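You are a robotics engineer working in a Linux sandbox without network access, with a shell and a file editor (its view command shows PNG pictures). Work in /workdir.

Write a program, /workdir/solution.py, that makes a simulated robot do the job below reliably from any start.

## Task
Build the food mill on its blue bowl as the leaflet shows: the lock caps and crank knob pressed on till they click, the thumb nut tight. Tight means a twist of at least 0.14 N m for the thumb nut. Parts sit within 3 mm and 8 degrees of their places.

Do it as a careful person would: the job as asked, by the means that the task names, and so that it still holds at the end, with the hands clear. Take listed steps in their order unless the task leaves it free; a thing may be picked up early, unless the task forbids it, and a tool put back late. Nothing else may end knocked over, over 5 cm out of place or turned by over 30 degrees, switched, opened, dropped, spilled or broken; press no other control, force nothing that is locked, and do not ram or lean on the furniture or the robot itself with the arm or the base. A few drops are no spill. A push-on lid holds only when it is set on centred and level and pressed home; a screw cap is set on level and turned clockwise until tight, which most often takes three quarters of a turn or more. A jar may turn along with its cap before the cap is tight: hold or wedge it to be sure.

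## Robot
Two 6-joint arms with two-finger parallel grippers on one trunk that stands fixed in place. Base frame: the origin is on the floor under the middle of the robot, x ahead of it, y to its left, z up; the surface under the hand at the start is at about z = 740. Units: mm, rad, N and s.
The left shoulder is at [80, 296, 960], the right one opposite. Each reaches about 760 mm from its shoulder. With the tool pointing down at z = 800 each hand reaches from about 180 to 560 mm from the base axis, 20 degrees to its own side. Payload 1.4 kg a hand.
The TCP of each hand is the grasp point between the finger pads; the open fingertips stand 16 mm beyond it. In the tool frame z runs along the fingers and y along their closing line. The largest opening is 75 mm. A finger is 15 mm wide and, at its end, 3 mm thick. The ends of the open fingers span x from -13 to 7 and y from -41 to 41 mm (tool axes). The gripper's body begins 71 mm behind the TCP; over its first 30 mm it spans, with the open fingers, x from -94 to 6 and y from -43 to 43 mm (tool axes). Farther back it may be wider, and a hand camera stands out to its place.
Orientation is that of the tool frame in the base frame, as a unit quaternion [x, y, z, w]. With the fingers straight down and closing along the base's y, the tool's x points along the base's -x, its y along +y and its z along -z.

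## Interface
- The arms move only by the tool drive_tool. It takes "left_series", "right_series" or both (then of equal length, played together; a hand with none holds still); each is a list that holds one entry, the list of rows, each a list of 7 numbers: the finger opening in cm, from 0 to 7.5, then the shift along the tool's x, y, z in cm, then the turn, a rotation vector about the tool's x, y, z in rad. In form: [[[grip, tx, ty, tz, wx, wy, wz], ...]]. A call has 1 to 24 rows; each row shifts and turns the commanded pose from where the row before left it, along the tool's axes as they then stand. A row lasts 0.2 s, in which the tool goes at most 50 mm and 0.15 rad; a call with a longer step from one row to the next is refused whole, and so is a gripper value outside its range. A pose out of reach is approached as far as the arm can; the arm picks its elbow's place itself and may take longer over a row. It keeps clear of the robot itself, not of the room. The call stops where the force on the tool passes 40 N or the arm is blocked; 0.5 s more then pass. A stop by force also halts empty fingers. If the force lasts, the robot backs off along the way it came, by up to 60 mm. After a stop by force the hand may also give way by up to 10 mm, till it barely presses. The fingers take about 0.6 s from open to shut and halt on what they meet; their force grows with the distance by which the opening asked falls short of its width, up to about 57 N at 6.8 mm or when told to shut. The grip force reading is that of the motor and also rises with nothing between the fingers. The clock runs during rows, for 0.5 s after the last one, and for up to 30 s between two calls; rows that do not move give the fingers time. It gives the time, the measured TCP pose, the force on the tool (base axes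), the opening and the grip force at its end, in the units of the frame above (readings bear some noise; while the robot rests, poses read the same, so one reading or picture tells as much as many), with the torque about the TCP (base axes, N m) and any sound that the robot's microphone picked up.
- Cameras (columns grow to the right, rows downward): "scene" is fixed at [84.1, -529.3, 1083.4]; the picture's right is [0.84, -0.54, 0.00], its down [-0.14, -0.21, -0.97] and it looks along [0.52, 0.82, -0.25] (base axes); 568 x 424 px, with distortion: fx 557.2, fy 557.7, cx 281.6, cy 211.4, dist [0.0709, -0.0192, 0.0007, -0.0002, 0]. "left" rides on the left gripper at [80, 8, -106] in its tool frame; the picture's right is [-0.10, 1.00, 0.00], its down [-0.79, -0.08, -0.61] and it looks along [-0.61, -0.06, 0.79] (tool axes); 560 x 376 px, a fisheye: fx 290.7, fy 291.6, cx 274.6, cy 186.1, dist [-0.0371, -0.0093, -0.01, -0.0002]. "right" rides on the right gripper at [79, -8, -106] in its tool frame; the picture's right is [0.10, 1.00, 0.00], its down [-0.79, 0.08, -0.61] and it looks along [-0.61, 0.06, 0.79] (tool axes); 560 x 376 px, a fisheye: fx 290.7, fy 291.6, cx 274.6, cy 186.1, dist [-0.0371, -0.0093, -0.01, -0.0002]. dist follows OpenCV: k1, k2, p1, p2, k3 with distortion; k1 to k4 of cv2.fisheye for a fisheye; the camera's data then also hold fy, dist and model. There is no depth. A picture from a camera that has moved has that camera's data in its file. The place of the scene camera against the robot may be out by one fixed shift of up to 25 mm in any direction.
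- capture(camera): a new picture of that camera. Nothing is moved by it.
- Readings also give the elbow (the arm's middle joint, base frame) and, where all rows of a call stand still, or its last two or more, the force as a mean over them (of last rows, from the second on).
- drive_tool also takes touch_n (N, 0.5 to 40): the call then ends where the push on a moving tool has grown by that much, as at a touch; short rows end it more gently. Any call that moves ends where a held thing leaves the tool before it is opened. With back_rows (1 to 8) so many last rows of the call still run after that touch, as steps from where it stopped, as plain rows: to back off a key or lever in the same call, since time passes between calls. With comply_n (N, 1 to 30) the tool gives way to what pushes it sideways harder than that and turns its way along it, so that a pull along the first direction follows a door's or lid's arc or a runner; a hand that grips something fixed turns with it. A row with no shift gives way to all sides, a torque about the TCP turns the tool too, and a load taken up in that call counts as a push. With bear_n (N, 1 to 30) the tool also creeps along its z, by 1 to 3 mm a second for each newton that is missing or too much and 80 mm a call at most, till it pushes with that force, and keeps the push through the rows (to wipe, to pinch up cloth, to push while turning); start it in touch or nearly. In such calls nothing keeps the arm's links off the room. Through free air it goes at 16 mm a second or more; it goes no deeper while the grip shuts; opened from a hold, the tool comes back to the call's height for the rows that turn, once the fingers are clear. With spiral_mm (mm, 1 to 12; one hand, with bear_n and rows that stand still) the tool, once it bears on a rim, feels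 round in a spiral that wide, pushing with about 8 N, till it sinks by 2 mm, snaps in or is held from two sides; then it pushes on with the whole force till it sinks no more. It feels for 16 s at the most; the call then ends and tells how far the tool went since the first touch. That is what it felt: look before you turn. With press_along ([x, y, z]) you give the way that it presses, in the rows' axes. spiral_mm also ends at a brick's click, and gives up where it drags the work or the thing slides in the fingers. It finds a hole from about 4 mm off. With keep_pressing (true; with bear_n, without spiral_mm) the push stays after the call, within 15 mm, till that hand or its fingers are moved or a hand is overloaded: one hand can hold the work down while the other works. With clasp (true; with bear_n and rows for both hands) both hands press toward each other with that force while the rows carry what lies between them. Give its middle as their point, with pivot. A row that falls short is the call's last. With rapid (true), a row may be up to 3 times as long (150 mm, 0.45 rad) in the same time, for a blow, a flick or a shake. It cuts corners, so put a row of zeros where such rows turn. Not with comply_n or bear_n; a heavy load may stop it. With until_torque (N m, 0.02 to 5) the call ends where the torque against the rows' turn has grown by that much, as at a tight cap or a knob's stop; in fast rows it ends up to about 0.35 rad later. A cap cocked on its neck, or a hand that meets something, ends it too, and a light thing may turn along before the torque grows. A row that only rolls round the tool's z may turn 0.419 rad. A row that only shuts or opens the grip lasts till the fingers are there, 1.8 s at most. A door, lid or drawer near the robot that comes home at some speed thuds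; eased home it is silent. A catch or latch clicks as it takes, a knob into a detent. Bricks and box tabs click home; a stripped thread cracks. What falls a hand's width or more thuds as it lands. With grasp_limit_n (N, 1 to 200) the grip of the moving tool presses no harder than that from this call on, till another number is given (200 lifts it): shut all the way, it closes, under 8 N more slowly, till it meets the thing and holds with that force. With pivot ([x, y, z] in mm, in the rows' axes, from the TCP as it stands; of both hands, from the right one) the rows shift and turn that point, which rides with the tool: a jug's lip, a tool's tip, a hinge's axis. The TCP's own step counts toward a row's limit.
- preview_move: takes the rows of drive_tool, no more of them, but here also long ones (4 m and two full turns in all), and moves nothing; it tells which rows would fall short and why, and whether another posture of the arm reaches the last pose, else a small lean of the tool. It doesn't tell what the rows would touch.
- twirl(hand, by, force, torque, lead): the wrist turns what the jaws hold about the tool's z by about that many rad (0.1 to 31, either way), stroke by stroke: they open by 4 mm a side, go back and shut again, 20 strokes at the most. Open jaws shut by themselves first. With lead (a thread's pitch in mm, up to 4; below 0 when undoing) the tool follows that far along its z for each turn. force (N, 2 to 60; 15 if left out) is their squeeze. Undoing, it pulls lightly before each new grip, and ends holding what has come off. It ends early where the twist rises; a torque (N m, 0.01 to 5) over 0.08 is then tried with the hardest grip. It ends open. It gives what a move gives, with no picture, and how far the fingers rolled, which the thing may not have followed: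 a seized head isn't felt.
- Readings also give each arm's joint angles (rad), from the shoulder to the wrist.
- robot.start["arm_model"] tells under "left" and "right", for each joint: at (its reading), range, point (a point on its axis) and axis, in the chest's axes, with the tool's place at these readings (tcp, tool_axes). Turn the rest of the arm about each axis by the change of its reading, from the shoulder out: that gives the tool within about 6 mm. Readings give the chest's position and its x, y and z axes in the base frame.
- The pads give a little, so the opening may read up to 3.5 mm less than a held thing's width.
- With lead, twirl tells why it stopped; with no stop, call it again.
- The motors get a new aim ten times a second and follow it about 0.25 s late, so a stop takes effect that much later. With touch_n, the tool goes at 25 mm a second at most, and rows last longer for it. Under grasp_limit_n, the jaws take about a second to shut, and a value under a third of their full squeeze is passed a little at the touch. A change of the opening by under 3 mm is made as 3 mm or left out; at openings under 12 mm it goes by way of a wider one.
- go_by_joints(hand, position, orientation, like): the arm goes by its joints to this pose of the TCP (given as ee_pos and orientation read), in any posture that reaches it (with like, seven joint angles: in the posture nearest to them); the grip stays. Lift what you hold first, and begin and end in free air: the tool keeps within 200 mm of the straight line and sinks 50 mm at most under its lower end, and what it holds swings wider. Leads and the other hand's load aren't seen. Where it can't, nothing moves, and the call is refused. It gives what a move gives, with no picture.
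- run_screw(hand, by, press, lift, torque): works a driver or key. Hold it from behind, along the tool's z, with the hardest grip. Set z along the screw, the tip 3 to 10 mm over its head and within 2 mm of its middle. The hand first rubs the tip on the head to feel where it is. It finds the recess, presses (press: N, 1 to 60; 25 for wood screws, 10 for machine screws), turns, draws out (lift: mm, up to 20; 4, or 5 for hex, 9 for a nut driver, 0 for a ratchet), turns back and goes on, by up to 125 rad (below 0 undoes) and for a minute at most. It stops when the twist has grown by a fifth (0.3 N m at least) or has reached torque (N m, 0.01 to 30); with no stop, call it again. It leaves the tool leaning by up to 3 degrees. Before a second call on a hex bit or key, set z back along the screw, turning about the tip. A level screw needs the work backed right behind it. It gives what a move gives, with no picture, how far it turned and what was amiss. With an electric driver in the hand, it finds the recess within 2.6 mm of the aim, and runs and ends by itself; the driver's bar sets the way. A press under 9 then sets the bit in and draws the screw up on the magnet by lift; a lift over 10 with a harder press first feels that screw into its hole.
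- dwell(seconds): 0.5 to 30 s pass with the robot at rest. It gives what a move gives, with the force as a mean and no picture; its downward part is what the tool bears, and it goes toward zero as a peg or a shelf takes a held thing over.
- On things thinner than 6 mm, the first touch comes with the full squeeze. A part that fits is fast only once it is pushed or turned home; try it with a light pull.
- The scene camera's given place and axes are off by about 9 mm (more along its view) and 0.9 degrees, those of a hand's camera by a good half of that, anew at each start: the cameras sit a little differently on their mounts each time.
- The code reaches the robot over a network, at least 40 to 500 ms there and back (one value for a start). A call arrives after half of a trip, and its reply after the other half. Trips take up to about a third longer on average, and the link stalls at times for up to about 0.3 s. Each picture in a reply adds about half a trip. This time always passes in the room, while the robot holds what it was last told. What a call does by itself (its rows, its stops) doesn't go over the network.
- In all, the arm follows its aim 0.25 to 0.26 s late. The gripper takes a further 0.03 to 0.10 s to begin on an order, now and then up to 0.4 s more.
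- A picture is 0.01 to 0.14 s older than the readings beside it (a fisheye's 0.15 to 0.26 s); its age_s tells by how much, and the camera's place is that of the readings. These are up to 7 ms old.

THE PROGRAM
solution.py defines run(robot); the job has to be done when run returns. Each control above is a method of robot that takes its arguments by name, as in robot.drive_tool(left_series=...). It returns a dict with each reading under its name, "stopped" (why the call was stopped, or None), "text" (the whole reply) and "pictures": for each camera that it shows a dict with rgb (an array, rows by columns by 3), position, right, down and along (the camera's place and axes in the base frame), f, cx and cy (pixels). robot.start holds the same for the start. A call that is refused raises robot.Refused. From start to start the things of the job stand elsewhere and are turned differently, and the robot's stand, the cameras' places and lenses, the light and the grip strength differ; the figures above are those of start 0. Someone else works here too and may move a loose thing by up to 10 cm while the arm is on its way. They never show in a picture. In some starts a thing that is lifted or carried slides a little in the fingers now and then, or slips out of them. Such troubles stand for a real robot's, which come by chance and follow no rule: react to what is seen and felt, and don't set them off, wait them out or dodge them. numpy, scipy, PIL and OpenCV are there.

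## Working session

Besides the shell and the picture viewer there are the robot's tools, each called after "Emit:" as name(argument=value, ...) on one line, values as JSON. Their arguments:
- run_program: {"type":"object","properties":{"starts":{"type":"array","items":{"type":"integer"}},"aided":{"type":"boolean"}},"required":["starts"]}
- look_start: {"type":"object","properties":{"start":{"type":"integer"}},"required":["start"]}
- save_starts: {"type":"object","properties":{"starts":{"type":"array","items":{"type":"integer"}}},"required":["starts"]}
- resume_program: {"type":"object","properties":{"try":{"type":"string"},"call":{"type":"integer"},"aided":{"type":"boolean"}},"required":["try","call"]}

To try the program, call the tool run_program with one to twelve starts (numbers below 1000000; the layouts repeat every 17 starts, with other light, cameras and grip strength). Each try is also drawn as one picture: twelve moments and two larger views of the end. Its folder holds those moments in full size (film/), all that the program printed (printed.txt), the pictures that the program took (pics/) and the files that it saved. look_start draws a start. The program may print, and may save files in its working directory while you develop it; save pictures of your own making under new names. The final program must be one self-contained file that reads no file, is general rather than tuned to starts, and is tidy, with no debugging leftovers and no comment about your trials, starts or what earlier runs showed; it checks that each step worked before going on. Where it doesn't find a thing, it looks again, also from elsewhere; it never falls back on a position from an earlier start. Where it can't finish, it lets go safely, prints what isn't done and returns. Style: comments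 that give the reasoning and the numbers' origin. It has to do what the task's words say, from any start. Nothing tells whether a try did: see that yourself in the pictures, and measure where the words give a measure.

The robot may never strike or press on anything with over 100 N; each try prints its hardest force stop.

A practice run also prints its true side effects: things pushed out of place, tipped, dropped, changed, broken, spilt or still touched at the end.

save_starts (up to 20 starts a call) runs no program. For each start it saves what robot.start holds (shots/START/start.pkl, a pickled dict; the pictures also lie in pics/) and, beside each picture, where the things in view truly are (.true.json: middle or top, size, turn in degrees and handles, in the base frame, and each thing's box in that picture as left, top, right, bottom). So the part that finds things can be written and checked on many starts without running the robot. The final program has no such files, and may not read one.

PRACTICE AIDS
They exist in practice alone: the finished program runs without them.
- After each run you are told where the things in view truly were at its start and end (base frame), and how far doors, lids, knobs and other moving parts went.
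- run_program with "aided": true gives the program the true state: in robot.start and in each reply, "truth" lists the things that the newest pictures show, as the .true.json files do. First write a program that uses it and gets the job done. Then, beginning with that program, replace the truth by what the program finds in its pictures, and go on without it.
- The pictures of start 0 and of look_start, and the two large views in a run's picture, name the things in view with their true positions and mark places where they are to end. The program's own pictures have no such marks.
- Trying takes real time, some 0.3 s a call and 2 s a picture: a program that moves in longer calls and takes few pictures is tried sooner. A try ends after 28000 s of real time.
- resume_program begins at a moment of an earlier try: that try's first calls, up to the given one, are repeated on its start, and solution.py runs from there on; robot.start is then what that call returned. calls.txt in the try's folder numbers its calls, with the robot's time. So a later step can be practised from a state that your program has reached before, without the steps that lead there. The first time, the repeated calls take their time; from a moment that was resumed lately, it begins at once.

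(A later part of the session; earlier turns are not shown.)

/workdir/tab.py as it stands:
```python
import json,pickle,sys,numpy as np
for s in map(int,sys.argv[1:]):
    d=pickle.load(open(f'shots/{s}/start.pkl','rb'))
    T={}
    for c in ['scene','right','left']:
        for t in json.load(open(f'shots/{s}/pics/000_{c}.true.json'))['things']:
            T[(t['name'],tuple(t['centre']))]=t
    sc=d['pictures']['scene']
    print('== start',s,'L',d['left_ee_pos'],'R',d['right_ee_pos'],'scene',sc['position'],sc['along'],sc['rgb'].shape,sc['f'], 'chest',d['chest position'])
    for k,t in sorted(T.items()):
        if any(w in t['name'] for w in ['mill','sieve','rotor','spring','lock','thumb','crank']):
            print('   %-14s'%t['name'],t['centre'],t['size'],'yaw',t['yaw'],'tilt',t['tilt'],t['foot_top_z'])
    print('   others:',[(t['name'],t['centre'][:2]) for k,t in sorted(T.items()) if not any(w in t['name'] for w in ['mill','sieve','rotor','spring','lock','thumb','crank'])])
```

```bash
cd /workdir; python3 tab.py 9 10 11 12 13 14 15 16 | cut -c1-200; mkdir -p v; python3 -c "
import cv2,numpy as np
for c in ['scene','left','right']:
  for k,rng in enumerate([range(0,9),range(9,17)]):
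    ims=[cv2.imread(f'shots/{s}/pics/000_{c}.png') for s in rng]
    H=max(i.shape[0] for i in ims);W=max(i.shape[1] for i in ims)
    sh=np.zeros((H*3,W*3,3),np.uint8)
    for j,(s,i) in enumerate(zip(rng,ims)):
        cv2.putText(i,str(s),(5,25),0,1,(0,255,0),2)
        sh[j//3*H:j//3*H+i.shape[0],j%3*W:j%3*W+i.shape[1]]=i
    cv2.imwrite(f'v/sheet_{c}{k}.png',sh)
"
```

```text
== start 9 L [266.2, 66.0, 1003.8] R [340.5, -199.7, 973.3] scene [ 178.7 -655.8 1453.7] [ 0.2744  0.6257 -0.7302] (424, 568, 3) 557.2 chest [0.2, 0.0, 960.1]
   crank knob     [296.0, 93.0, 751.0] [22.0, 22.0, 32.0] yaw -89.0 tilt 88 [739.0, 762.0]
   lock cap       [338.0, 244.0, 748.0] [17.0, 17.0, 17.0] yaw 1.0 tilt 0 [740.0, 757.0]
   lock cap       [394.0, -130.0, 748.0] [17.0, 17.0, 17.0] yaw -56.0 tilt 0 [740.0, 757.0]
   mill bowl      [490.0, 76.0, 771.0] [126.0, 126.0, 62.0] yaw -91.0 tilt 0 [740.0, 802.0]
   mill bridge    [334.0, -214.0, 745.0] [168.0, 22.0, 10.0] yaw 8.0 tilt 0 [740.0, 750.0]
   mill crank     [355.0, 346.0, 753.0] [67.0, 23.0, 26.0] yaw -139.0 tilt 0 [740.0, 766.0]
   mill hopper    [518.0, 280.0, 786.0] [170.0, 128.0, 93.0] yaw -79.0 tilt 0 [740.0, 833.0]
   mill rotor     [350.0, -18.0, 790.0] [71.0, 70.0, 99.0] yaw 109.0 tilt 0 [740.0, 839.0]
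   rotor spring   [518.0, -112.0, 750.0] [16.0, 15.0, 20.0] yaw 147.0 tilt 0 [740.0, 760.0]
   sieve disc     [587.0, -210.0, 754.0] [76.0, 76.0, 29.0] yaw 17.0 tilt 0 [740.0, 769.0]
   spring collar  [265.0, 171.0, 745.0] [22.0, 22.0, 10.0] yaw 112.0 tilt 0 [740.0, 750.0]
   thumb nut      [239.0, -22.0, 751.0] [27.0, 27.0, 22.0] yaw 36.0 tilt 0 [740.0, 762.0]
   others: [('annatto tin', [373.0, -343.0]), ('orange tin lid', [287.0, -421.0]), ('red tin lid', [288.0, -341.0]), ('thyme tin', [372.0, -423.0])]
== start 10 L [306.8, 131.9, 973.6] R [302.5, -143.2, 973.2] scene [ 163.2 -618.  1441.2] [ 0.3472  0.6479 -0.678 ] (424, 568, 3) 557.2 chest [0.0, 0.1, 960.0]
   crank knob     [358.0, 225.0, 751.0] [22.0, 22.0, 32.0] yaw 55.0 tilt 88 [739.0, 762.0]
   lock cap       [302.0, 202.0, 748.0] [17.0, 17.0, 17.0] yaw 140.0 tilt 0 [740.0, 757.0]
   lock cap       [308.0, 29.0, 748.0] [17.0, 17.0, 17.0] yaw 40.0 tilt 0 [740.0, 757.0]
   mill bowl      [464.0, 70.0, 771.0] [126.0, 126.0, 62.0] yaw -103.0 tilt 0 [740.0, 802.0]
   mill bridge    [356.0, -190.0, 745.0] [168.0, 22.0, 10.0] yaw -28.0 tilt 0 [740.0, 750.0]
   mill crank     [343.0, 289.0, 753.0] [67.0, 23.0, 26.0] yaw -139.0 tilt 0 [740.0, 766.0]
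   mill hopper    [518.0, 302.0, 786.0] [170.0, 128.0, 93.0] yaw -120.0 tilt 0 [740.0, 833.0]
   mill rotor     [528.0, -111.0, 790.0] [71.0, 70.0, 99.0] yaw -60.0 tilt 0 [740.0, 839.0]
   rotor spring   [421.0, -125.0, 750.0] [16.0, 15.0, 20.0] yaw -20.0 tilt 0 [740.0, 760.0]
   sieve disc     [607.0, -200.0, 754.0] [76.0, 76.0, 29.0] yaw -70.0 tilt 0 [740.0, 769.0]
   spring collar  [285.0, 304.0, 745.0] [22.0, 22.0, 10.0] yaw 160.0 tilt 0 [740.0, 750.0]
   thumb nut      [267.0, 1.0, 751.0] [27.0, 27.0, 22.0] yaw -179.0 tilt 0 [740.0, 762.0]
   others: [('annatto tin', [373.0, -343.0]), ('orange tin lid', [287.0, -421.0]), ('red tin lid', [288.0, -341.0]), ('thyme tin', [372.0, -423.0])]
== start 11 L [323.4, 230.2, 1030.5] R [265.9, -69.8, 1020.9] scene [ 260.4 -590.3 1347.8] [ 0.2595  0.7858 -0.5614] (424, 568, 3) 535.2 chest [-0.0, 0.1, 960.1]
   crank knob     [337.0, 66.0, 751.0] [22.0, 22.0, 32.0] yaw -65.0 tilt 88 [739.0, 762.0]
   lock cap       [322.0, 121.0, 748.0] [17.0, 17.0, 17.0] yaw -25.0 tilt 0 [740.0, 757.0]
   lock cap       [389.0, 241.0, 748.0] [17.0, 17.0, 17.0] yaw -160.0 tilt 0 [740.0, 757.0]
   mill bowl      [538.0, 151.0, 771.0] [126.0, 126.0, 62.0] yaw -89.0 tilt 0 [740.0, 802.0]
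   mill bridge    [474.0, -70.0, 745.0] [168.0, 22.0, 10.0] yaw 26.0 tilt 0 [740.0, 750.0]
   mill crank     [415.0, 304.0, 753.0] [67.0, 23.0, 26.0] yaw 59.0 tilt 0 [740.0, 766.0]
   mill hopper    [585.0, 353.0, 786.0] [170.0, 128.0, 93.0] yaw -72.0 tilt 0 [740.0, 833.0]
   mill rotor     [603.0, 1.0, 790.0] [71.0, 70.0, 99.0] yaw -54.0 tilt 0 [740.0, 839.0]
   rotor spring   [452.0, 257.0, 750.0] [16.0, 15.0, 20.0] yaw -30.0 tilt 0 [740.0, 760.0]
   sieve disc     [640.0, -144.0, 754.0] [76.0, 76.0, 29.0] yaw -39.0 tilt 0 [740.0, 769.0]
   spring collar  [327.0, 281.0, 745.0] [22.0, 22.0, 10.0] yaw -25.0 tilt 0 [740.0, 750.0]
   thumb nut      [397.0, 115.0, 751.0] [27.0, 27.0, 22.0] yaw 94.0 tilt 0 [740.0, 762.0]
   others: [('annatto tin', [444.0, -272.0]), ('orange tin lid', [358.0, -351.0]), ('red tin lid', [359.0, -271.0]), ('thyme tin', [443.0, -352.0])]
== start 12 L [335.9, 211.3, 973.3] R [267.1, -63.0, 973.3] scene [  71.3 -563.5 1101.2] [ 0.5819  0.766  -0.2732] (424, 568, 3) 557.2 chest [-0.2, -0.1, 960.2]
   crank knob     [346.0, 324.0, 751.0] [22.0, 22.0, 32.0] yaw -122.0 tilt 88 [739.0, 762.0]
   lock cap       [412.0, 214.0, 748.0] [17.0, 17.0, 17.0] yaw -113.0 tilt 0 [740.0, 757.0]
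   lock cap       [588.0, 1.0, 748.0] [17.0, 17.0, 17.0] yaw -108.0 tilt 0 [740.0, 757.0]
   mill bowl      [560.0, 146.0, 771.0] [126.0, 126.0, 62.0] yaw -91.0 tilt 0 [740.0, 802.0]
   mill bridge    [513.0, -104.0, 745.0] [168.0, 22.0, 10.0] yaw -141.0 tilt 0 [740.0, 750.0]
   mill crank     [346.0, 402.0, 753.0] [67.0, 23.0, 26.0] yaw -108.0 tilt 0 [740.0, 766.0]
   mill hopper    [549.0, 383.0, 786.0] [170.0, 128.0, 93.0] yaw -131.0 tilt 0 [740.0, 833.0]
   mill rotor     [376.0, 51.0, 790.0] [71.0, 70.0, 99.0] yaw 71.0 tilt 0 [740.0, 839.0]
   rotor spring   [466.0, 242.0, 750.0] [16.0, 15.0, 20.0] yaw 162.0 tilt 0 [740.0, 760.0]
   sieve disc     [656.0, -167.0, 754.0] [76.0, 76.0, 29.0] yaw -37.0 tilt 0 [740.0, 769.0]
   spring collar  [435.0, 287.0, 745.0] [22.0, 22.0, 10.0] yaw -84.0 tilt 0 [740.0, 750.0]
   thumb nut      [522.0, 18.0, 751.0] [27.0, 27.0, 22.0] yaw 35.0 tilt 0 [740.0, 762.0]
   others: [('annatto tin', [444.0, -272.0]), ('orange tin lid', [358.0, -351.0]), ('red tin lid', [359.0, -271.0]), ('thyme tin', [443.0, -352.0])]
== start 13 L [302.3, 141.1, 973.4] R [269.0, -58.9, 1014.6] scene [  73.1 -542.9 1136.2] [ 0.5445  0.76   -0.355 ] (424, 568, 3) 487.8 chest [-0.1, 0.0, 959.9]
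   crank knob     [349.0, 107.0, 751.0] [22.0, 22.0, 32.0] yaw 68.0 tilt 88 [739.0, 762.0]
   lock cap       [366.0, 293.0, 748.0] [17.0, 17.0, 17.0] yaw 57.0 tilt 0 [740.0, 757.0]
   lock cap       [386.0, 73.0, 748.0] [17.0, 17.0, 17.0] yaw 105.0 tilt 0 [740.0, 757.0]
   mill bowl      [552.0, 141.0, 771.0] [126.0, 126.0, 62.0] yaw -104.0 tilt 0 [740.0, 802.0]
   mill bridge    [478.0, -90.0, 745.0] [168.0, 22.0, 10.0] yaw -169.0 tilt 0 [740.0, 750.0]
   mill crank     [403.0, 421.0, 753.0] [67.0, 23.0, 26.0] yaw 160.0 tilt 0 [740.0, 766.0]
   mill hopper    [590.0, 355.0, 786.0] [170.0, 128.0, 93.0] yaw -76.0 tilt 0 [740.0, 833.0]
   mill rotor     [593.0, -14.0, 790.0] [71.0, 70.0, 99.0] yaw -54.0 tilt 0 [740.0, 839.0]
   rotor spring   [351.0, -168.0, 750.0] [16.0, 15.0, 20.0] yaw 94.0 tilt 0 [740.0, 760.0]
   sieve disc     [639.0, -139.0, 754.0] [76.0, 76.0, 29.0] yaw 37.0 tilt 0 [740.0, 769.0]
   spring collar  [332.0, 415.0, 745.0] [22.0, 22.0, 10.0] yaw 42.0 tilt 0 [740.0, 750.0]
   thumb nut      [404.0, 211.0, 751.0] [27.0, 27.0, 22.0] yaw 48.0 tilt 0 [740.0, 762.0]
   others: [('annatto tin', [444.0, -272.0]), ('orange tin lid', [358.0, -351.0]), ('red tin lid', [359.0, -271.0]), ('thyme tin', [443.0, -352.0])]
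== start 14 L [318.4, 98.8, 973.7] R [307.8, -130.7, 973.8] scene [ 118.1 -722.9 1204.8] [ 0.388   0.8235 -0.4138] (424, 568, 3) 557.2 chest [-0.1, -0.1, 960.0]
   crank knob     [299.0, 276.0, 751.0] [22.0, 22.0, 32.0] yaw 119.0 tilt 88 [739.0, 762.0]
   lock cap       [433.0, -44.0, 748.0] [17.0, 17.0, 17.0] yaw 73.0 tilt 0 [740.0, 757.0]
   lock cap       [463.0, -251.0, 748.0] [17.0, 17.0, 17.0] yaw -43.0 tilt 0 [740.0, 757.0]
   mill bowl      [514.0, 123.0, 771.0] [126.0, 126.0, 62.0] yaw -111.0 tilt 0 [740.0, 802.0]
   mill bridge    [415.0, -156.0, 745.0] [168.0, 22.0, 10.0] yaw 93.0 tilt 0 [740.0, 750.0]
   mill crank     [350.0, 153.0, 753.0] [67.0, 23.0, 26.0] yaw -4.0 tilt 0 [740.0, 766.0]
   mill hopper    [554.0, 319.0, 786.0] [170.0, 128.0, 93.0] yaw -75.0 tilt 0 [740.0, 833.0]
   mill rotor     [539.0, -51.0, 790.0] [71.0, 70.0, 99.0] yaw -51.0 tilt 0 [740.0, 839.0]
   rotor spring   [385.0, 60.0, 750.0] [16.0, 15.0, 20.0] yaw -27.0 tilt 0 [740.0, 760.0]
   sieve disc     [642.0, -178.0, 754.0] [76.0, 76.0, 29.0] yaw 57.0 tilt 0 [740.0, 769.0]
   spring collar  [295.0, 62.0, 745.0] [22.0, 22.0, 10.0] yaw -55.0 tilt 0 [740.0, 750.0]
   thumb nut      [440.0, 237.0, 751.0] [27.0, 27.0, 22.0] yaw -65.0 tilt 0 [740.0, 762.0]
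   others: [('annatto tin', [409.0, -307.0]), ('orange tin lid', [322.0, -386.0]), ('red tin lid', [324.0, -306.0]), ('thyme tin', [407.0, -387.0])]
== start 15 L [296.5, 157.4, 1001.2] R [312.7, -120.0, 973.9] scene [ 239.5  178.1 1751.7] [ 0.1389 -0.0927 -0.986 ] (424, 568, 3) 436.2 chest [0.2, 0.2, 960.1]
   crank knob     [331.0, -71.0, 751.0] [22.0, 22.0, 32.0] yaw -13.0 tilt 88 [739.0, 762.0]
   lock cap       [284.0, 124.0, 748.0] [17.0, 17.0, 17.0] yaw 7.0 tilt 0 [740.0, 757.0]
   lock cap       [290.0, 17.0, 748.0] [17.0, 17.0, 17.0] yaw 168.0 tilt 0 [740.0, 757.0]
   mill bowl      [481.0, 92.0, 771.0] [126.0, 126.0, 62.0] yaw -96.0 tilt 0 [740.0, 802.0]
   mill bridge    [485.0, -134.0, 745.0] [168.0, 22.0, 10.0] yaw -35.0 tilt 0 [740.0, 750.0]
   mill crank     [399.0, 300.0, 753.0] [67.0, 23.0, 26.0] yaw 122.0 tilt 0 [740.0, 766.0]
   mill hopper    [573.0, 341.0, 786.0] [170.0, 128.0, 93.0] yaw 44.0 tilt 0 [740.0, 833.0]
   mill rotor     [550.0, -85.0, 790.0] [71.0, 70.0, 99.0] yaw -43.0 tilt 0 [740.0, 839.0]
   rotor spring   [387.0, -29.0, 750.0] [16.0, 15.0, 20.0] yaw 116.0 tilt 0 [740.0, 760.0]
   sieve disc     [317.0, -215.0, 754.0] [76.0, 76.0, 29.0] yaw 116.0 tilt 0 [740.0, 769.0]
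   spring collar  [296.0, 334.0, 745.0] [22.0, 22.0, 10.0] yaw -30.0 tilt 0 [740.0, 750.0]
   thumb nut      [244.0, -103.0, 751.0] [27.0, 27.0, 22.0] yaw 38.0 tilt 0 [740.0, 762.0]
   others: [('annatto tin', [373.0, -343.0]), ('orange tin lid', [287.0, -421.0]), ('red tin lid', [288.0, -341.0]), ('thyme tin', [372.0, -423.0])]
== start 16 L [302.2, 146.5, 973.1] R [277.2, -433.8, 971.8] scene [ 201.2 -209.5 1799.1] [ 0.1877  0.3055 -0.9335] (424, 568, 3) 482.5 chest [0.1, 0.2, 960.0]
   crank knob     [325.0, 279.0, 751.0] [22.0, 22.0, 32.0] yaw 156.0 tilt 88 [739.0, 762.0]
   lock cap       [311.0, -3.0, 748.0] [17.0, 17.0, 17.0] yaw -27.0 tilt 0 [740.0, 757.0]
   lock cap       [360.0, 64.0, 748.0] [17.0, 17.0, 17.0] yaw -82.0 tilt 0 [740.0, 757.0]
   mill bowl      [515.0, 191.0, 771.0] [126.0, 126.0, 62.0] yaw -112.0 tilt 0 [740.0, 802.0]
   mill bridge    [329.0, -112.0, 745.0] [168.0, 22.0, 10.0] yaw -147.0 tilt 0 [740.0, 750.0]
   mill crank     [371.0, 128.0, 753.0] [67.0, 23.0, 26.0] yaw 162.0 tilt 0 [740.0, 766.0]
   mill hopper    [461.0, 423.0, 786.0] [170.0, 128.0, 93.0] yaw -58.0 tilt 0 [740.0, 833.0]
   mill rotor     [584.0, 15.0, 790.0] [71.0, 70.0, 99.0] yaw -47.0 tilt 0 [740.0, 839.0]
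   rotor spring   [340.0, 28.0, 750.0] [16.0, 15.0, 20.0] yaw -4.0 tilt 0 [740.0, 760.0]
   sieve disc     [449.0, -2.0, 754.0] [76.0, 76.0, 29.0] yaw 161.0 tilt 0 [740.0, 769.0]
   spring collar  [348.0, 214.0, 745.0] [22.0, 22.0, 10.0] yaw -105.0 tilt 0 [740.0, 750.0]
   thumb nut      [561.0, -130.0, 751.0] [27.0, 27.0, 22.0] yaw 154.0 tilt 0 [740.0, 762.0]
   others: [('chili tin', [406.0, -397.0]), ('green tin lid', [321.0, -395.0]), ('orange tin lid', [322.0, -315.0]), ('spacer tube', [318.0, -615.0])]
```

View /workdir/v/sheet_scene0.png

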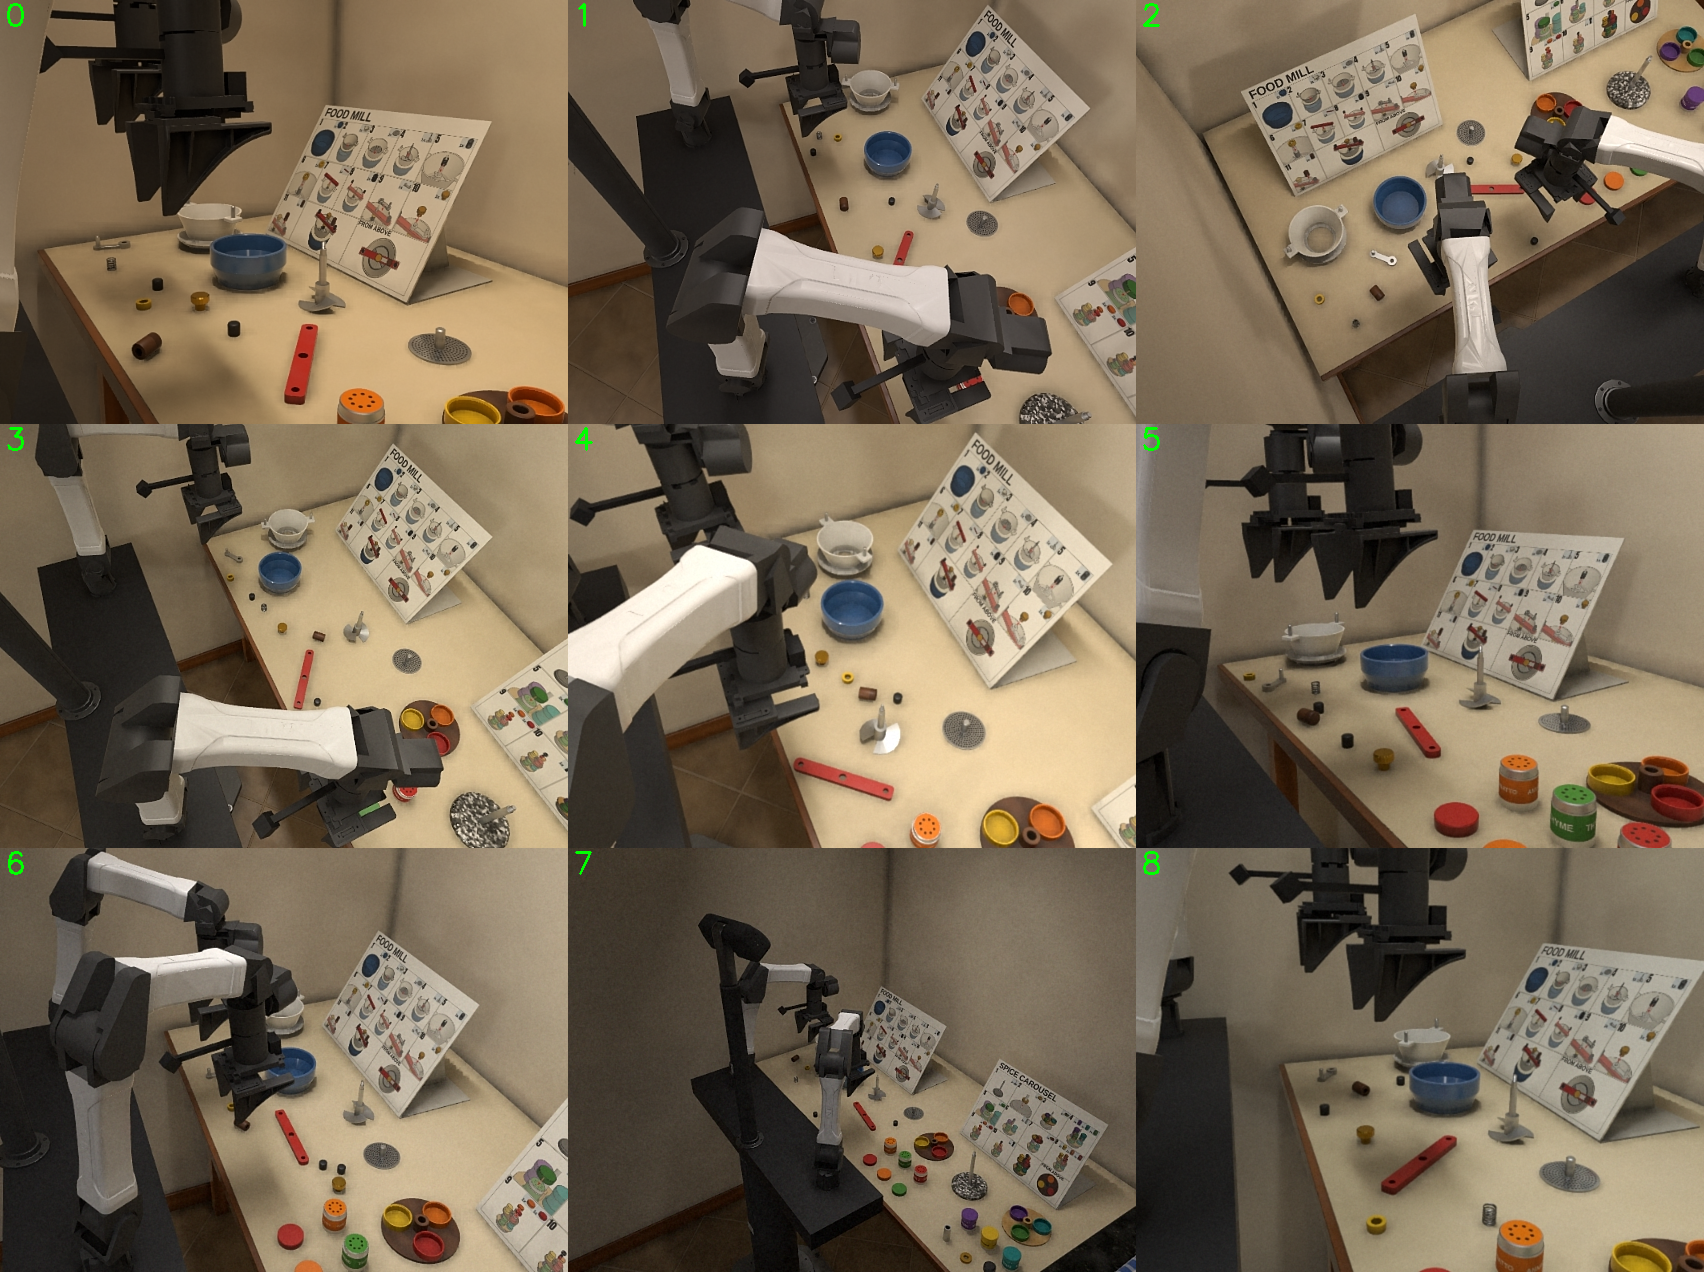

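View /workdir/v/sheet_left0.png

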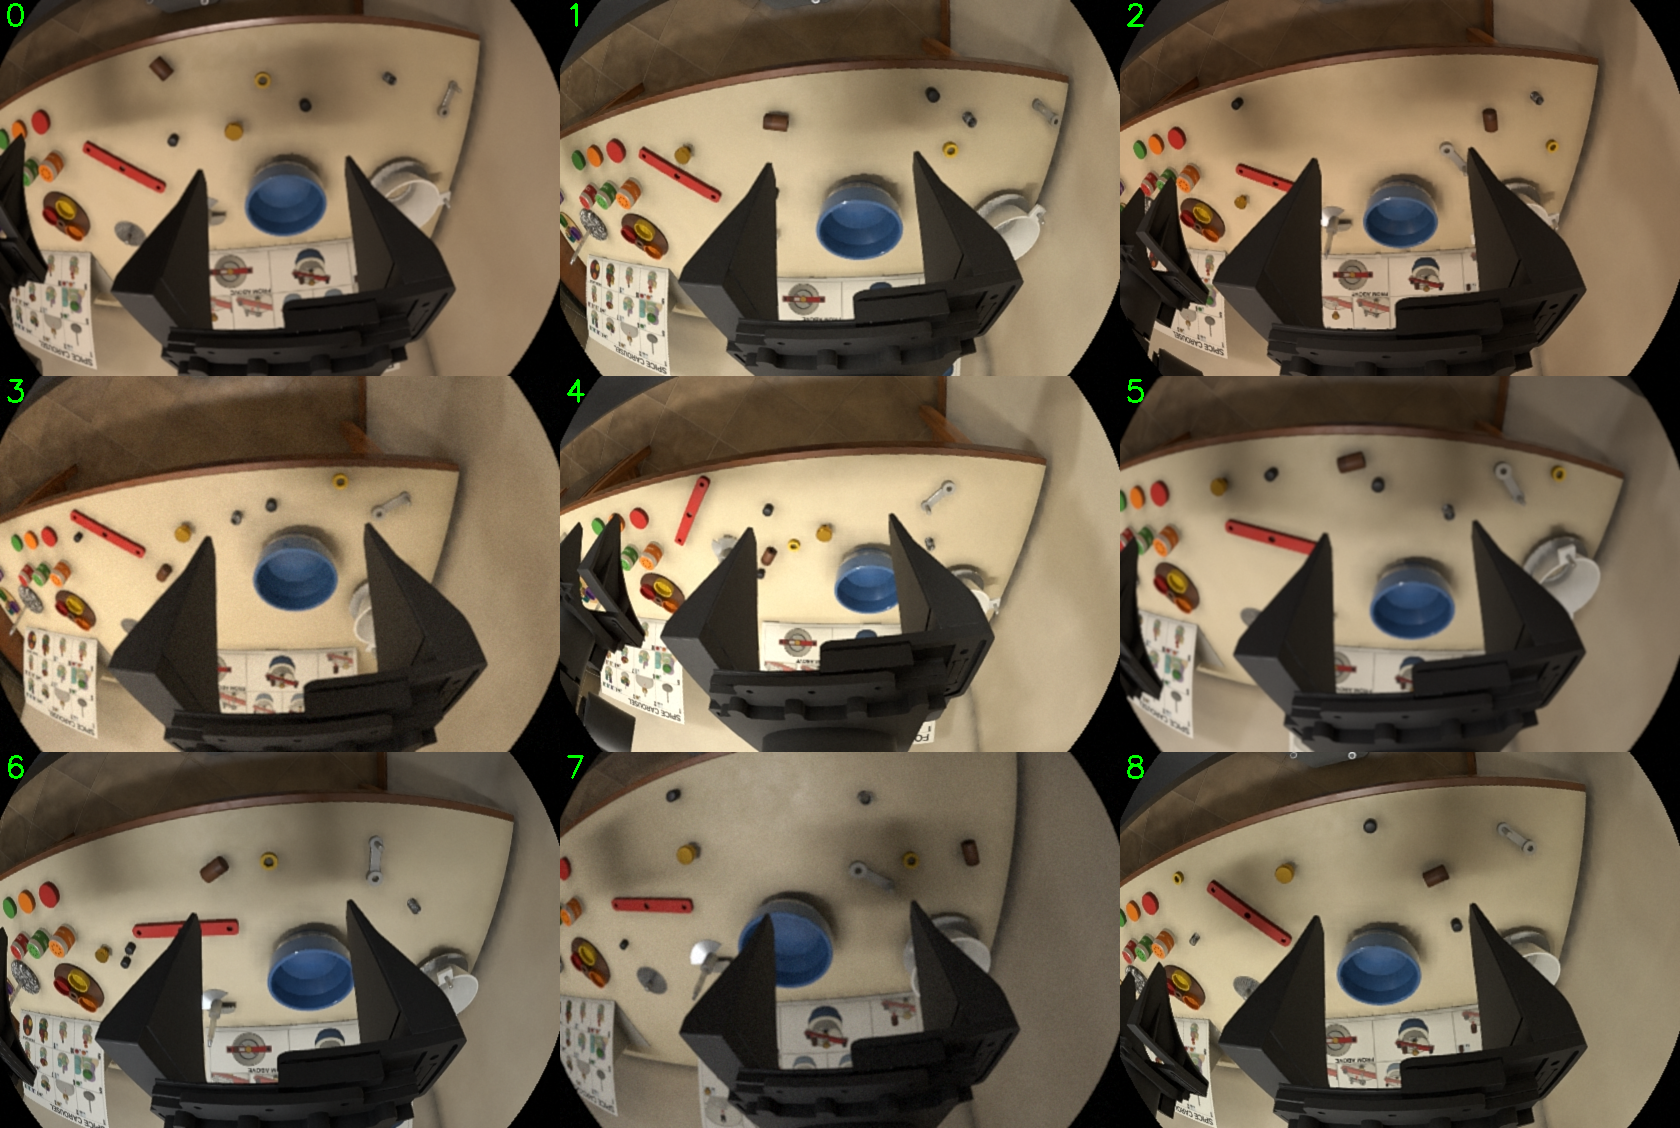

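```bash
cd /workdir; mkdir -p dev; cat > dev/base.py <<'E'
import numpy as np, cv2, pickle, json, time
from scipy.spatial.transform import Rotation as Rot
np.set_printoptions(precision=2, suppress=True, linewidth=200)
DOWN=np.array([[-1.,0,0],[0,1,0],[0,0,-1]])
def rv(v): return Rot.from_rotvec(v).as_matrix()
def Rz(a): return rv([0,0,a])
def Ry(a): return rv([0,a,0])
def Rx(a): return rv([a,0,0])
D=np.pi/180
class Arm:
    def __init__(s,W,side):
        s.W=W; s.side=side; s.cp,s.cR=s.pose(); s.grip=W.last[side+'_opening']
    def pose(s):
        r=s.W.last
        return np.array(r[s.side+'_ee_pos']), Rot.from_quat(r[s.side+'_orientation']).as_matrix()
    def rows(s,p,R,step=40,astep=0.14,grip=None):
        g=(s.grip if grip is None else grip)/10
        w=Rot.from_matrix(s.cR.T@R).as_rotvec(); d=np.array(p)-s.cp
        n=max(1,int(np.ceil(max(np.linalg.norm(d)/step,np.linalg.norm(w)/astep))))
        out=[];Rc=s.cR
        for i in range(n):
            out.append([g]+list(Rc.T@d/n/10)+list(w/n)); Rc=Rc@rv(w/n)
        return [[float(x) for x in r] for r in out]
    def move(s,p,R=None,step=40,grip=None,**kw):
        R=s.cR if R is None else R
        rows=s.rows(p,R,step,grip=grip)
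        if grip is not None: s.grip=grip
        for i in range(0,len(rows),24):
            r=s.W.call('drive_tool',**{s.side+'_series':[rows[i:i+24]]},**kw)
            if r['stopped']: print('STOP',r['stopped']); break
        s.cp=np.array(p,float); s.cR=R
        pp,RR=s.pose()
        print(s.side,'cmd',s.cp,'err',pp-s.cp,'rot',Rot.from_matrix(RR@R.T).as_rotvec()/D,'F',r[s.side+'_wrist_force'],'t',r['clock'], list(r.get('pictures',{})))
        return r
class World:
    def __init__(s,robot):
        s.robot=robot; s.last=dict(robot.start); s.log=[]
        s.L=Arm(s,'left'); s.R=Arm(s,'right')
    def call(s,name,**kw):
        r=getattr(s.robot,name)(**kw)
        s.last.update(r); s.log.append((name,kw,r)); return r
    def cap(s,cam):
        return s.call('capture',camera=cam)['pictures'][cam]
    def save(s):
        pickle.dump(dict(start=s.robot.start,log=s.log),open('log.pkl','wb'))
E
cat > dev/e1.py <<'E'
def run(robot):
    W=World(robot); L=W.L
    print(robot.start.keys())
    print(robot.start.get('truth'))
    r=L.move([330,200,1000],DOWN)
    print(r['text'])
    r=L.move([330,200,1000],DOWN)
    r=L.move([330,200,1000],DOWN)
    r=W.call('capture',camera='left'); print(r.keys(), r['text'])
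    for p,a in [([520,200,980],50),([600,250,980],55),([620,150,980],55),([620,50,980],55),([590,70,900],55),([590,170,900],55),([590,270,900],55),([450,200,1000],20)]:
        R=Ry(-a*D)@DOWN
        try:
            print(robot.preview_move(left_series=[L.rows(p,R,4000,10)])['text'])
        except Exception as e: print('pv',e)
        L.move(p,R); W.cap('left')
    W.save()
E
cat dev/base.py dev/e1.py > solution.py
```

```text
(no output)
```

Emit:
run_program(starts=[0], aided=true)

```text
start 0: the program ran to its end; ended at 19 s after 28 calls; force stops 0; side effects: none; picture: runs/003_start0/film.png
truly, at the start (base frame, mm): mill bowl middle [525.0, 252.0, 771.0], turned -91.0 degrees; mill hopper middle [553.0, 457.0, 786.0], turned -79.0 degrees; sieve disc middle [614.0, -77.0, 754.0], turned -123.0 degrees; mill rotor middle [570.0, 109.0, 790.0], turned -51.0 degrees; rotor spring middle [348.0, 419.0, 750.0], turned 7.0 degrees; spring collar middle [342.0, 238.0, 745.0], turned -31.0 degrees; mill bridge middle [449.0, -15.0, 745.0], turned 49.0 degrees; mill crank middle [382.0, 536.0, 753.0], turned 162.0 degrees; lock cap middle [413.0, 94.0, 748.0], turned 126.0 degrees; lock cap middle [384.0, 294.0, 748.0], turned 119.0 degrees; thumb nut middle [409.0, 190.0, 751.0], turned 179.0 degrees; crank knob middle [300.0, 105.0, 751.0], turned -149.0 degrees; red tin lid middle [324.0, -165.0, 746.0], turned -91.0 degrees; annatto tin middle [409.0, -166.0, 764.0], turned -91.0 degrees; orange tin lid middle [322.0, -245.0, 746.0], turned -91.0 degrees; thyme tin middle [407.0, -246.0, 764.0], turned -91.0 degrees
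truly, at the end (base frame, mm): mill bowl middle [525.0, 252.0, 771.0], turned -91.0 degrees; mill hopper middle [553.0, 457.0, 786.0], turned -79.0 degrees; sieve disc middle [614.0, -77.0, 754.0], turned -123.0 degrees; mill rotor middle [570.0, 109.0, 790.0], turned -51.0 degrees; rotor spring middle [348.0, 419.0, 750.0], turned 7.0 degrees; spring collar middle [342.0, 238.0, 745.0], turned -31.0 degrees; mill bridge middle [449.0, -15.0, 745.0], turned 49.0 degrees; mill crank middle [382.0, 536.0, 753.0], turned 162.0 degrees; lock cap middle [413.0, 94.0, 748.0], turned 126.0 degrees; lock cap middle [384.0, 294.0, 748.0], turned 119.0 degrees; thumb nut middle [409.0, 190.0, 751.0], turned 179.0 degrees; crank knob middle [300.0, 105.0, 751.0], turned -149.0 degrees; red tin lid middle [324.0, -165.0, 746.0], turned -91.0 degrees; annatto tin middle [409.0, -166.0, 764.0], turned -91.0 degrees; orange tin lid middle [322.0, -245.0, 746.0], turned -91.0 degrees; thyme tin middle [407.0, -246.0, 764.0], turned -91.0 degrees
66.0, 764.0], 'size': [43.0, 43.0, 48.0], 'yaw': -91.0, 'tilt': 0, 'foot_top_z': [740.0, 788.0]}, {'name': 'orange tin lid', 'centre': [322.0, -245.0, 746.0], 'size': [47.0, 47.0, 13.0], 'yaw': -91.0, 'tilt': 0, 'foot_top_z': [740.0, 753.0]}, {'name': 'thyme tin', 'centre': [407.0, -246.0, 764.0], 'size': [43.0, 43.0, 48.0], 'yaw': -91.0, 'tilt': 0, 'foot_top_z': [740.0, 788.0]}]
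left cmd [ 330.  200. 1000.] err [-3.   1.8  0.3] rot [-0.23  0.34 -0.92] F [-3.5, 1.0, -0.5] t 1.0 []
clock: 1.0
left_ee_pos: [327.0, 201.8, 1000.3]
left_orientation: [0.008, 1.0, -0.002, -0.003]
left_wrist_force: [-3.5, 1.0, -0.5]
left_torque: [0.0, 0.01, 0.0]
left_opening: 75.0
left_grip_force: 0.1
left_joint angles: [0.305, 0.215, 0.0, 1.508, 1.424, 1.566, 0.29]
left_elbow: [132.9, 277.1, 1218.2]
right_ee_pos: [273.5, -8.3, 973.8]
right_orientation: [-0.006, 1.0, 0.003, 0.002]
right_wrist_force: [-0.1, 0.7, -0.1]
right_torque: [-0.01, 0.03, 0.0]
right_opening: 75.0
right_grip_force: 0.2
right_joint angles: [0.848, 0.457, 0.0, 1.286, 1.393, 1.571, 0.836]
right_elbow: [150.1, -198.2, 1197.0]
left joints allow a turn about the tool's z of: [2.443, -1.745]
chest position: [-0.1, 0.0, 960.0]
chest axes: [[1.0, 0.0, 0.0], [0.0, 1.0, 0.0], [0.0, 0.0, 1.0]]
left cmd [ 330.  200. 1000.] err [-2.3  1.1  0.2] rot [-0.34  0.23 -0.34] F [-1.4, 1.3, -1.4] t 2.0 []
left cmd [ 330.  200. 1000.] err [-2.3  1.1  0.2] rot [-0.34  0.23 -0.34] F [-2.1, -0.9, -0.1] t 2.9 []
dict_keys(['stopped', 'text', 'taken', 'truth', 'pictures']) taken
every row is in reach
left cmd [520. 200. 980.] err [-8.2  0.4 -4.3] rot [-0.25  2.61  0.26] F [-0.3, -0.1, 0.9] t 5.5 []
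every row is in reach
left cmd [600. 250. 980.] err [-3.5  3.8 -1.9] rot [-0.17  0.74  1.07] F [-3.7, 0.0, -0.7] t 7.3 []
every row is in reach
left cmd [620. 150. 980.] err [ 1.9 -1.3  3.7] rot [-0.34 -1.1  -1.34] F [-3.1, 0.0, -0.2] t 9.1 []
every row is in reach
left cmd [620.  50. 980.] err [ 2.3 -2.7  4.8] rot [-0.65 -1.21 -1.24] F [-3.7, 1.9, -0.9] t 10.9 []
every row is in reach
left cmd [590.  70. 900.] err [-6.2  3.6 -8.9] rot [ 1.44  2.38 -0.28] F [3.2, -1.3, -1.6] t 12.7 []
every row is in reach
left cmd [590. 170. 900.] err [-3.1  3.5 -5.1] rot [0.28 1.1  1.44] F [3.1, -1.8, -0.1] t 14.5 []
every row is in reach
left cmd [590. 270. 900.] err [-2.1  3.1 -5.6] rot [0.03 1.   1.44] F [2.8, 0.2, -0.7] t 16.3 []
every row is in reach
left cmd [ 450.  200. 1000.] err [ 4.7 -0.1  0.4] rot [-0.17 -1.68 -0.38] F [-3.7, 1.4, -1.3] t 18.6 []
```

```bash
cd /workdir; ls runs/003_start0 runs/003_start0/pics; cat runs/003_start0/calls.txt | cut -c1-200 | head -8; python3 -c "
import cv2,numpy as np,glob
fs=sorted(glob.glob('runs/003_start0/pics/*left.png'))[-8:]
ims=[cv2.imread(f)[::-1,::-1] for f in fs]
ims.append(ims[0]*0)
cv2.imwrite('v/a.png',np.vstack([np.hstack(ims[i:i+3]) for i in (0,3,6)]))
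"
```

```text
runs/003_start0:
calls.txt
film
film.png
log.pkl
pics
printed.txt
solution.py

runs/003_start0/pics:
000_left.json
000_left.png
000_right.json
000_right.png
000_scene.json
000_scene.png
004_left.json
004_left.png
008_left.json
008_left.png
011_left.json
011_left.png
014_left.json
014_left.png
018_left.json
018_left.png
021_left.json
021_left.png
024_left.json
024_left.png
028_left.json
028_left.png
031_left.json
031_left.png
1 1.0 s drive_tool
2 2.0 s drive_tool
3 2.9 s drive_tool
4 3.0 s capture
5 3.4 s preview_move
6 5.5 s drive_tool
7 5.7 s capture
8 6.0 s preview_move
```

View /workdir/v/a.png

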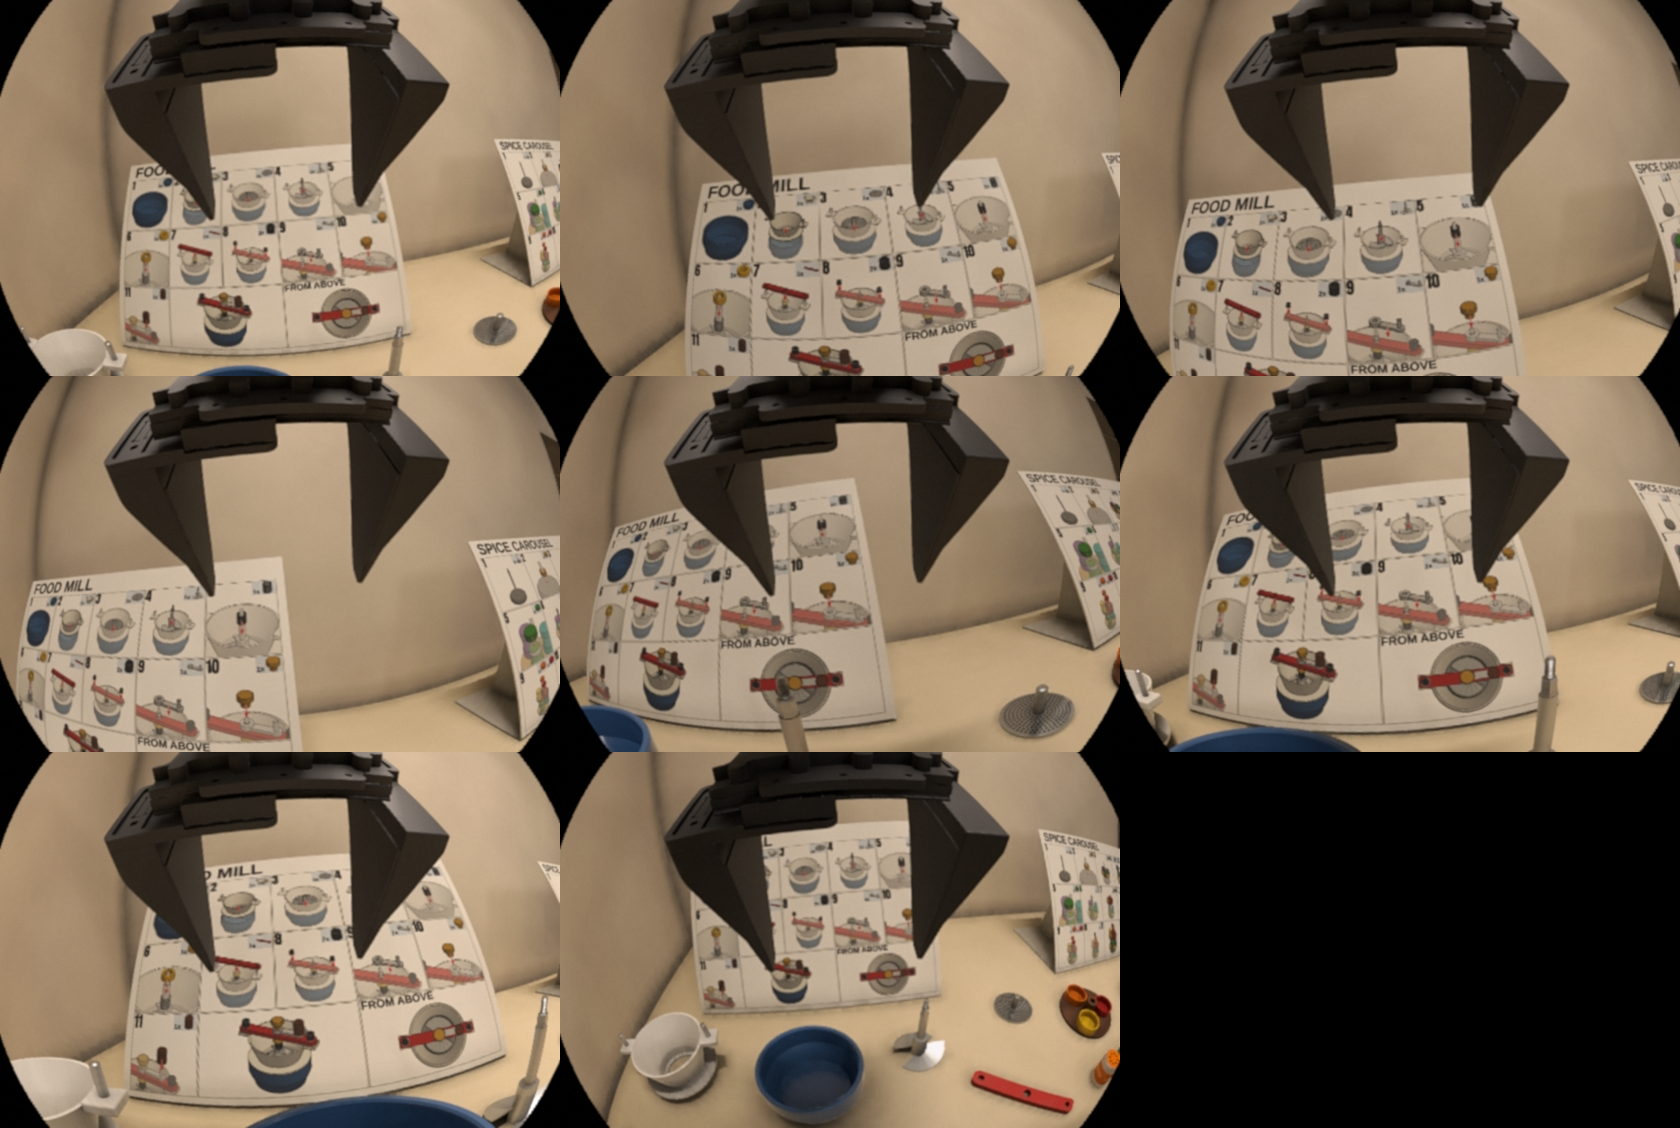

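View /workdir/runs/003_start0/film.png

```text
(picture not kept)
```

```bash
cd /workdir; cat >> dev/base.py <<'E'
CAMP={'left':np.array([80.,8,-106]),'right':np.array([79.,-8,-106])}
def view(arm,target,dist,pitch,yaw=0,off=20):
    """tool pitched forward by pitch, yawed; the target lies 'off' degrees from tool z as seen from the camera"""
    R=Rz(yaw*D)@Ry(-pitch*D)@DOWN
    ray=R@np.array([-np.sin(off*D),0,np.cos(off*D)])
    c=np.array(target)-ray*dist
    return c-R@CAMP[arm.side],R
def truth(W):
    out={}
    for t in W.last['truth']: out.setdefault(t['name'],[]).append(t)
    return out
E
python3 - <<'E'
import sys,pickle,numpy as np,cv2
L=pickle.load(open('/workdir/runs/003_start0/log.pkl','rb'))
P=[r['pictures']['left'] for n,k,r in L['log'] if n=='capture']
def ray(p,u,v):
    K=np.array([[p['f'],0,p['cx']],[0,p['fy'],p['cy']],[0,0,1]])
    x=cv2.fisheye.undistortPoints(np.array([[[u,v]]],float),K,np.array(p['dist']))[0,0]
    d=np.array(p['right'])*x[0]+np.array(p['down'])*x[1]+np.array(p['along']);return np.array(p['position']),d/np.linalg.norm(d)
def tri(obs):
    A=np.zeros((3,3));b=np.zeros(3)
    for i,u,v in obs:
        o,d=ray(P[i],559-u,375-v);M=np.eye(3)-np.outer(d,d);A+=M;b+=M@o
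    return np.linalg.solve(A,b)
print('top right',tri([(2,997-560,158),(4,281,557-376),(5,854-560,479-376)]))
print('top left',tri([(1,131,167),(2,703-560,184),(3,1190-1120,200),(4,34,581-376)]))
print('bot right',tri([(1,411,337),(5,896-560,719-376),(7,505,1056-752),(8,942-560,996-752)]))
print('bot left',tri([(1,122,345),(6,1192-1120,711-376),(7,125,1096-752),(8,705-560,1009-752)]))
E
```

```text
top right [ 798.98422662   37.08505251 1008.77399842]
top left [ 828.32378158  432.86159247 1008.51257107]
bot right [668.29697899  34.76006511 761.79542656]
bot left [685.04737396 428.04373636 759.85633192]
```

```bash
cd /workdir; cat > dev/e2.py <<'E'
def run(robot):
    W=World(robot); L=W.L; R=W.R
    T=truth(W)
    R.move([273,-250,1000],DOWN)
    A=np.array([668,35,752.]);U=np.array([10,393,0.]);V=np.array([137,0,250.])
    L.move([450,200,1000],Ry(-30*D)@DOWN)
    for v in (0.72,0.42):
        for u in ((0.85,0.6,0.35,0.1) if v>0.5 else (0.1,0.35,0.6,0.85)):
            p,Rr=view(L,A+u*U+v*V,165,62,0,off=22)
            L.move(p,Rr); W.cap('left')
    for u in (0.85,0.5,0.15):
        p,Rr=view(L,A+u*U+0.17*V,190,35,0,off=25)
        L.move(p,Rr); W.cap('left')
    L.move([450,200,1000],DOWN)
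    def shots(arm,name,i,views):
        c=np.array(T[name][i]['centre'])
        for dist,pitch,yaw,off in views:
            p,Rr=view(arm,c,dist,pitch,yaw,off)
            print(name,p)
            arm.move(p,Rr); W.cap(arm.side)
        arm.move(arm.cp*[1,1,0]+[0,0,930],DOWN)
    shots(L,'mill hopper',0,[(230,0,0,10),(230,0,0,25),(240,30,0,20),(240,50,30,15)])
    shots(L,'mill crank',0,[(170,0,0,12),(175,30,40,20)])
    shots(L,'rotor spring',0,[(165,0,0,12),(175,30,0,25)])
    shots(L,'spring collar',0,[(165,0,0,12),(175,30,0,25)])
    shots(L,'lock cap',1,[(165,0,0,12),(175,30,0,25)])
    shots(L,'thumb nut',0,[(165,0,0,12),(175,30,0,25)])
    shots(L,'crank knob',0,[(165,0,0,12),(175,30,-50,25)])
    shots(L,'mill bowl',0,[(220,0,0,12),(230,40,0,20)])
    shots(L,'mill rotor',0,[(210,0,0,12),(200,45,-20,20)])
    L.move([330,300,1000],DOWN)
    shots(R,'sieve disc',0,[(180,0,0,15),(190,35,20,25)])
    shots(R,'mill bridge',0,[(180,0,0,12),(190,30,0,25)])
    W.save()
E
cat dev/base.py dev/e2.py > solution.py
```

```text
(no output)
```

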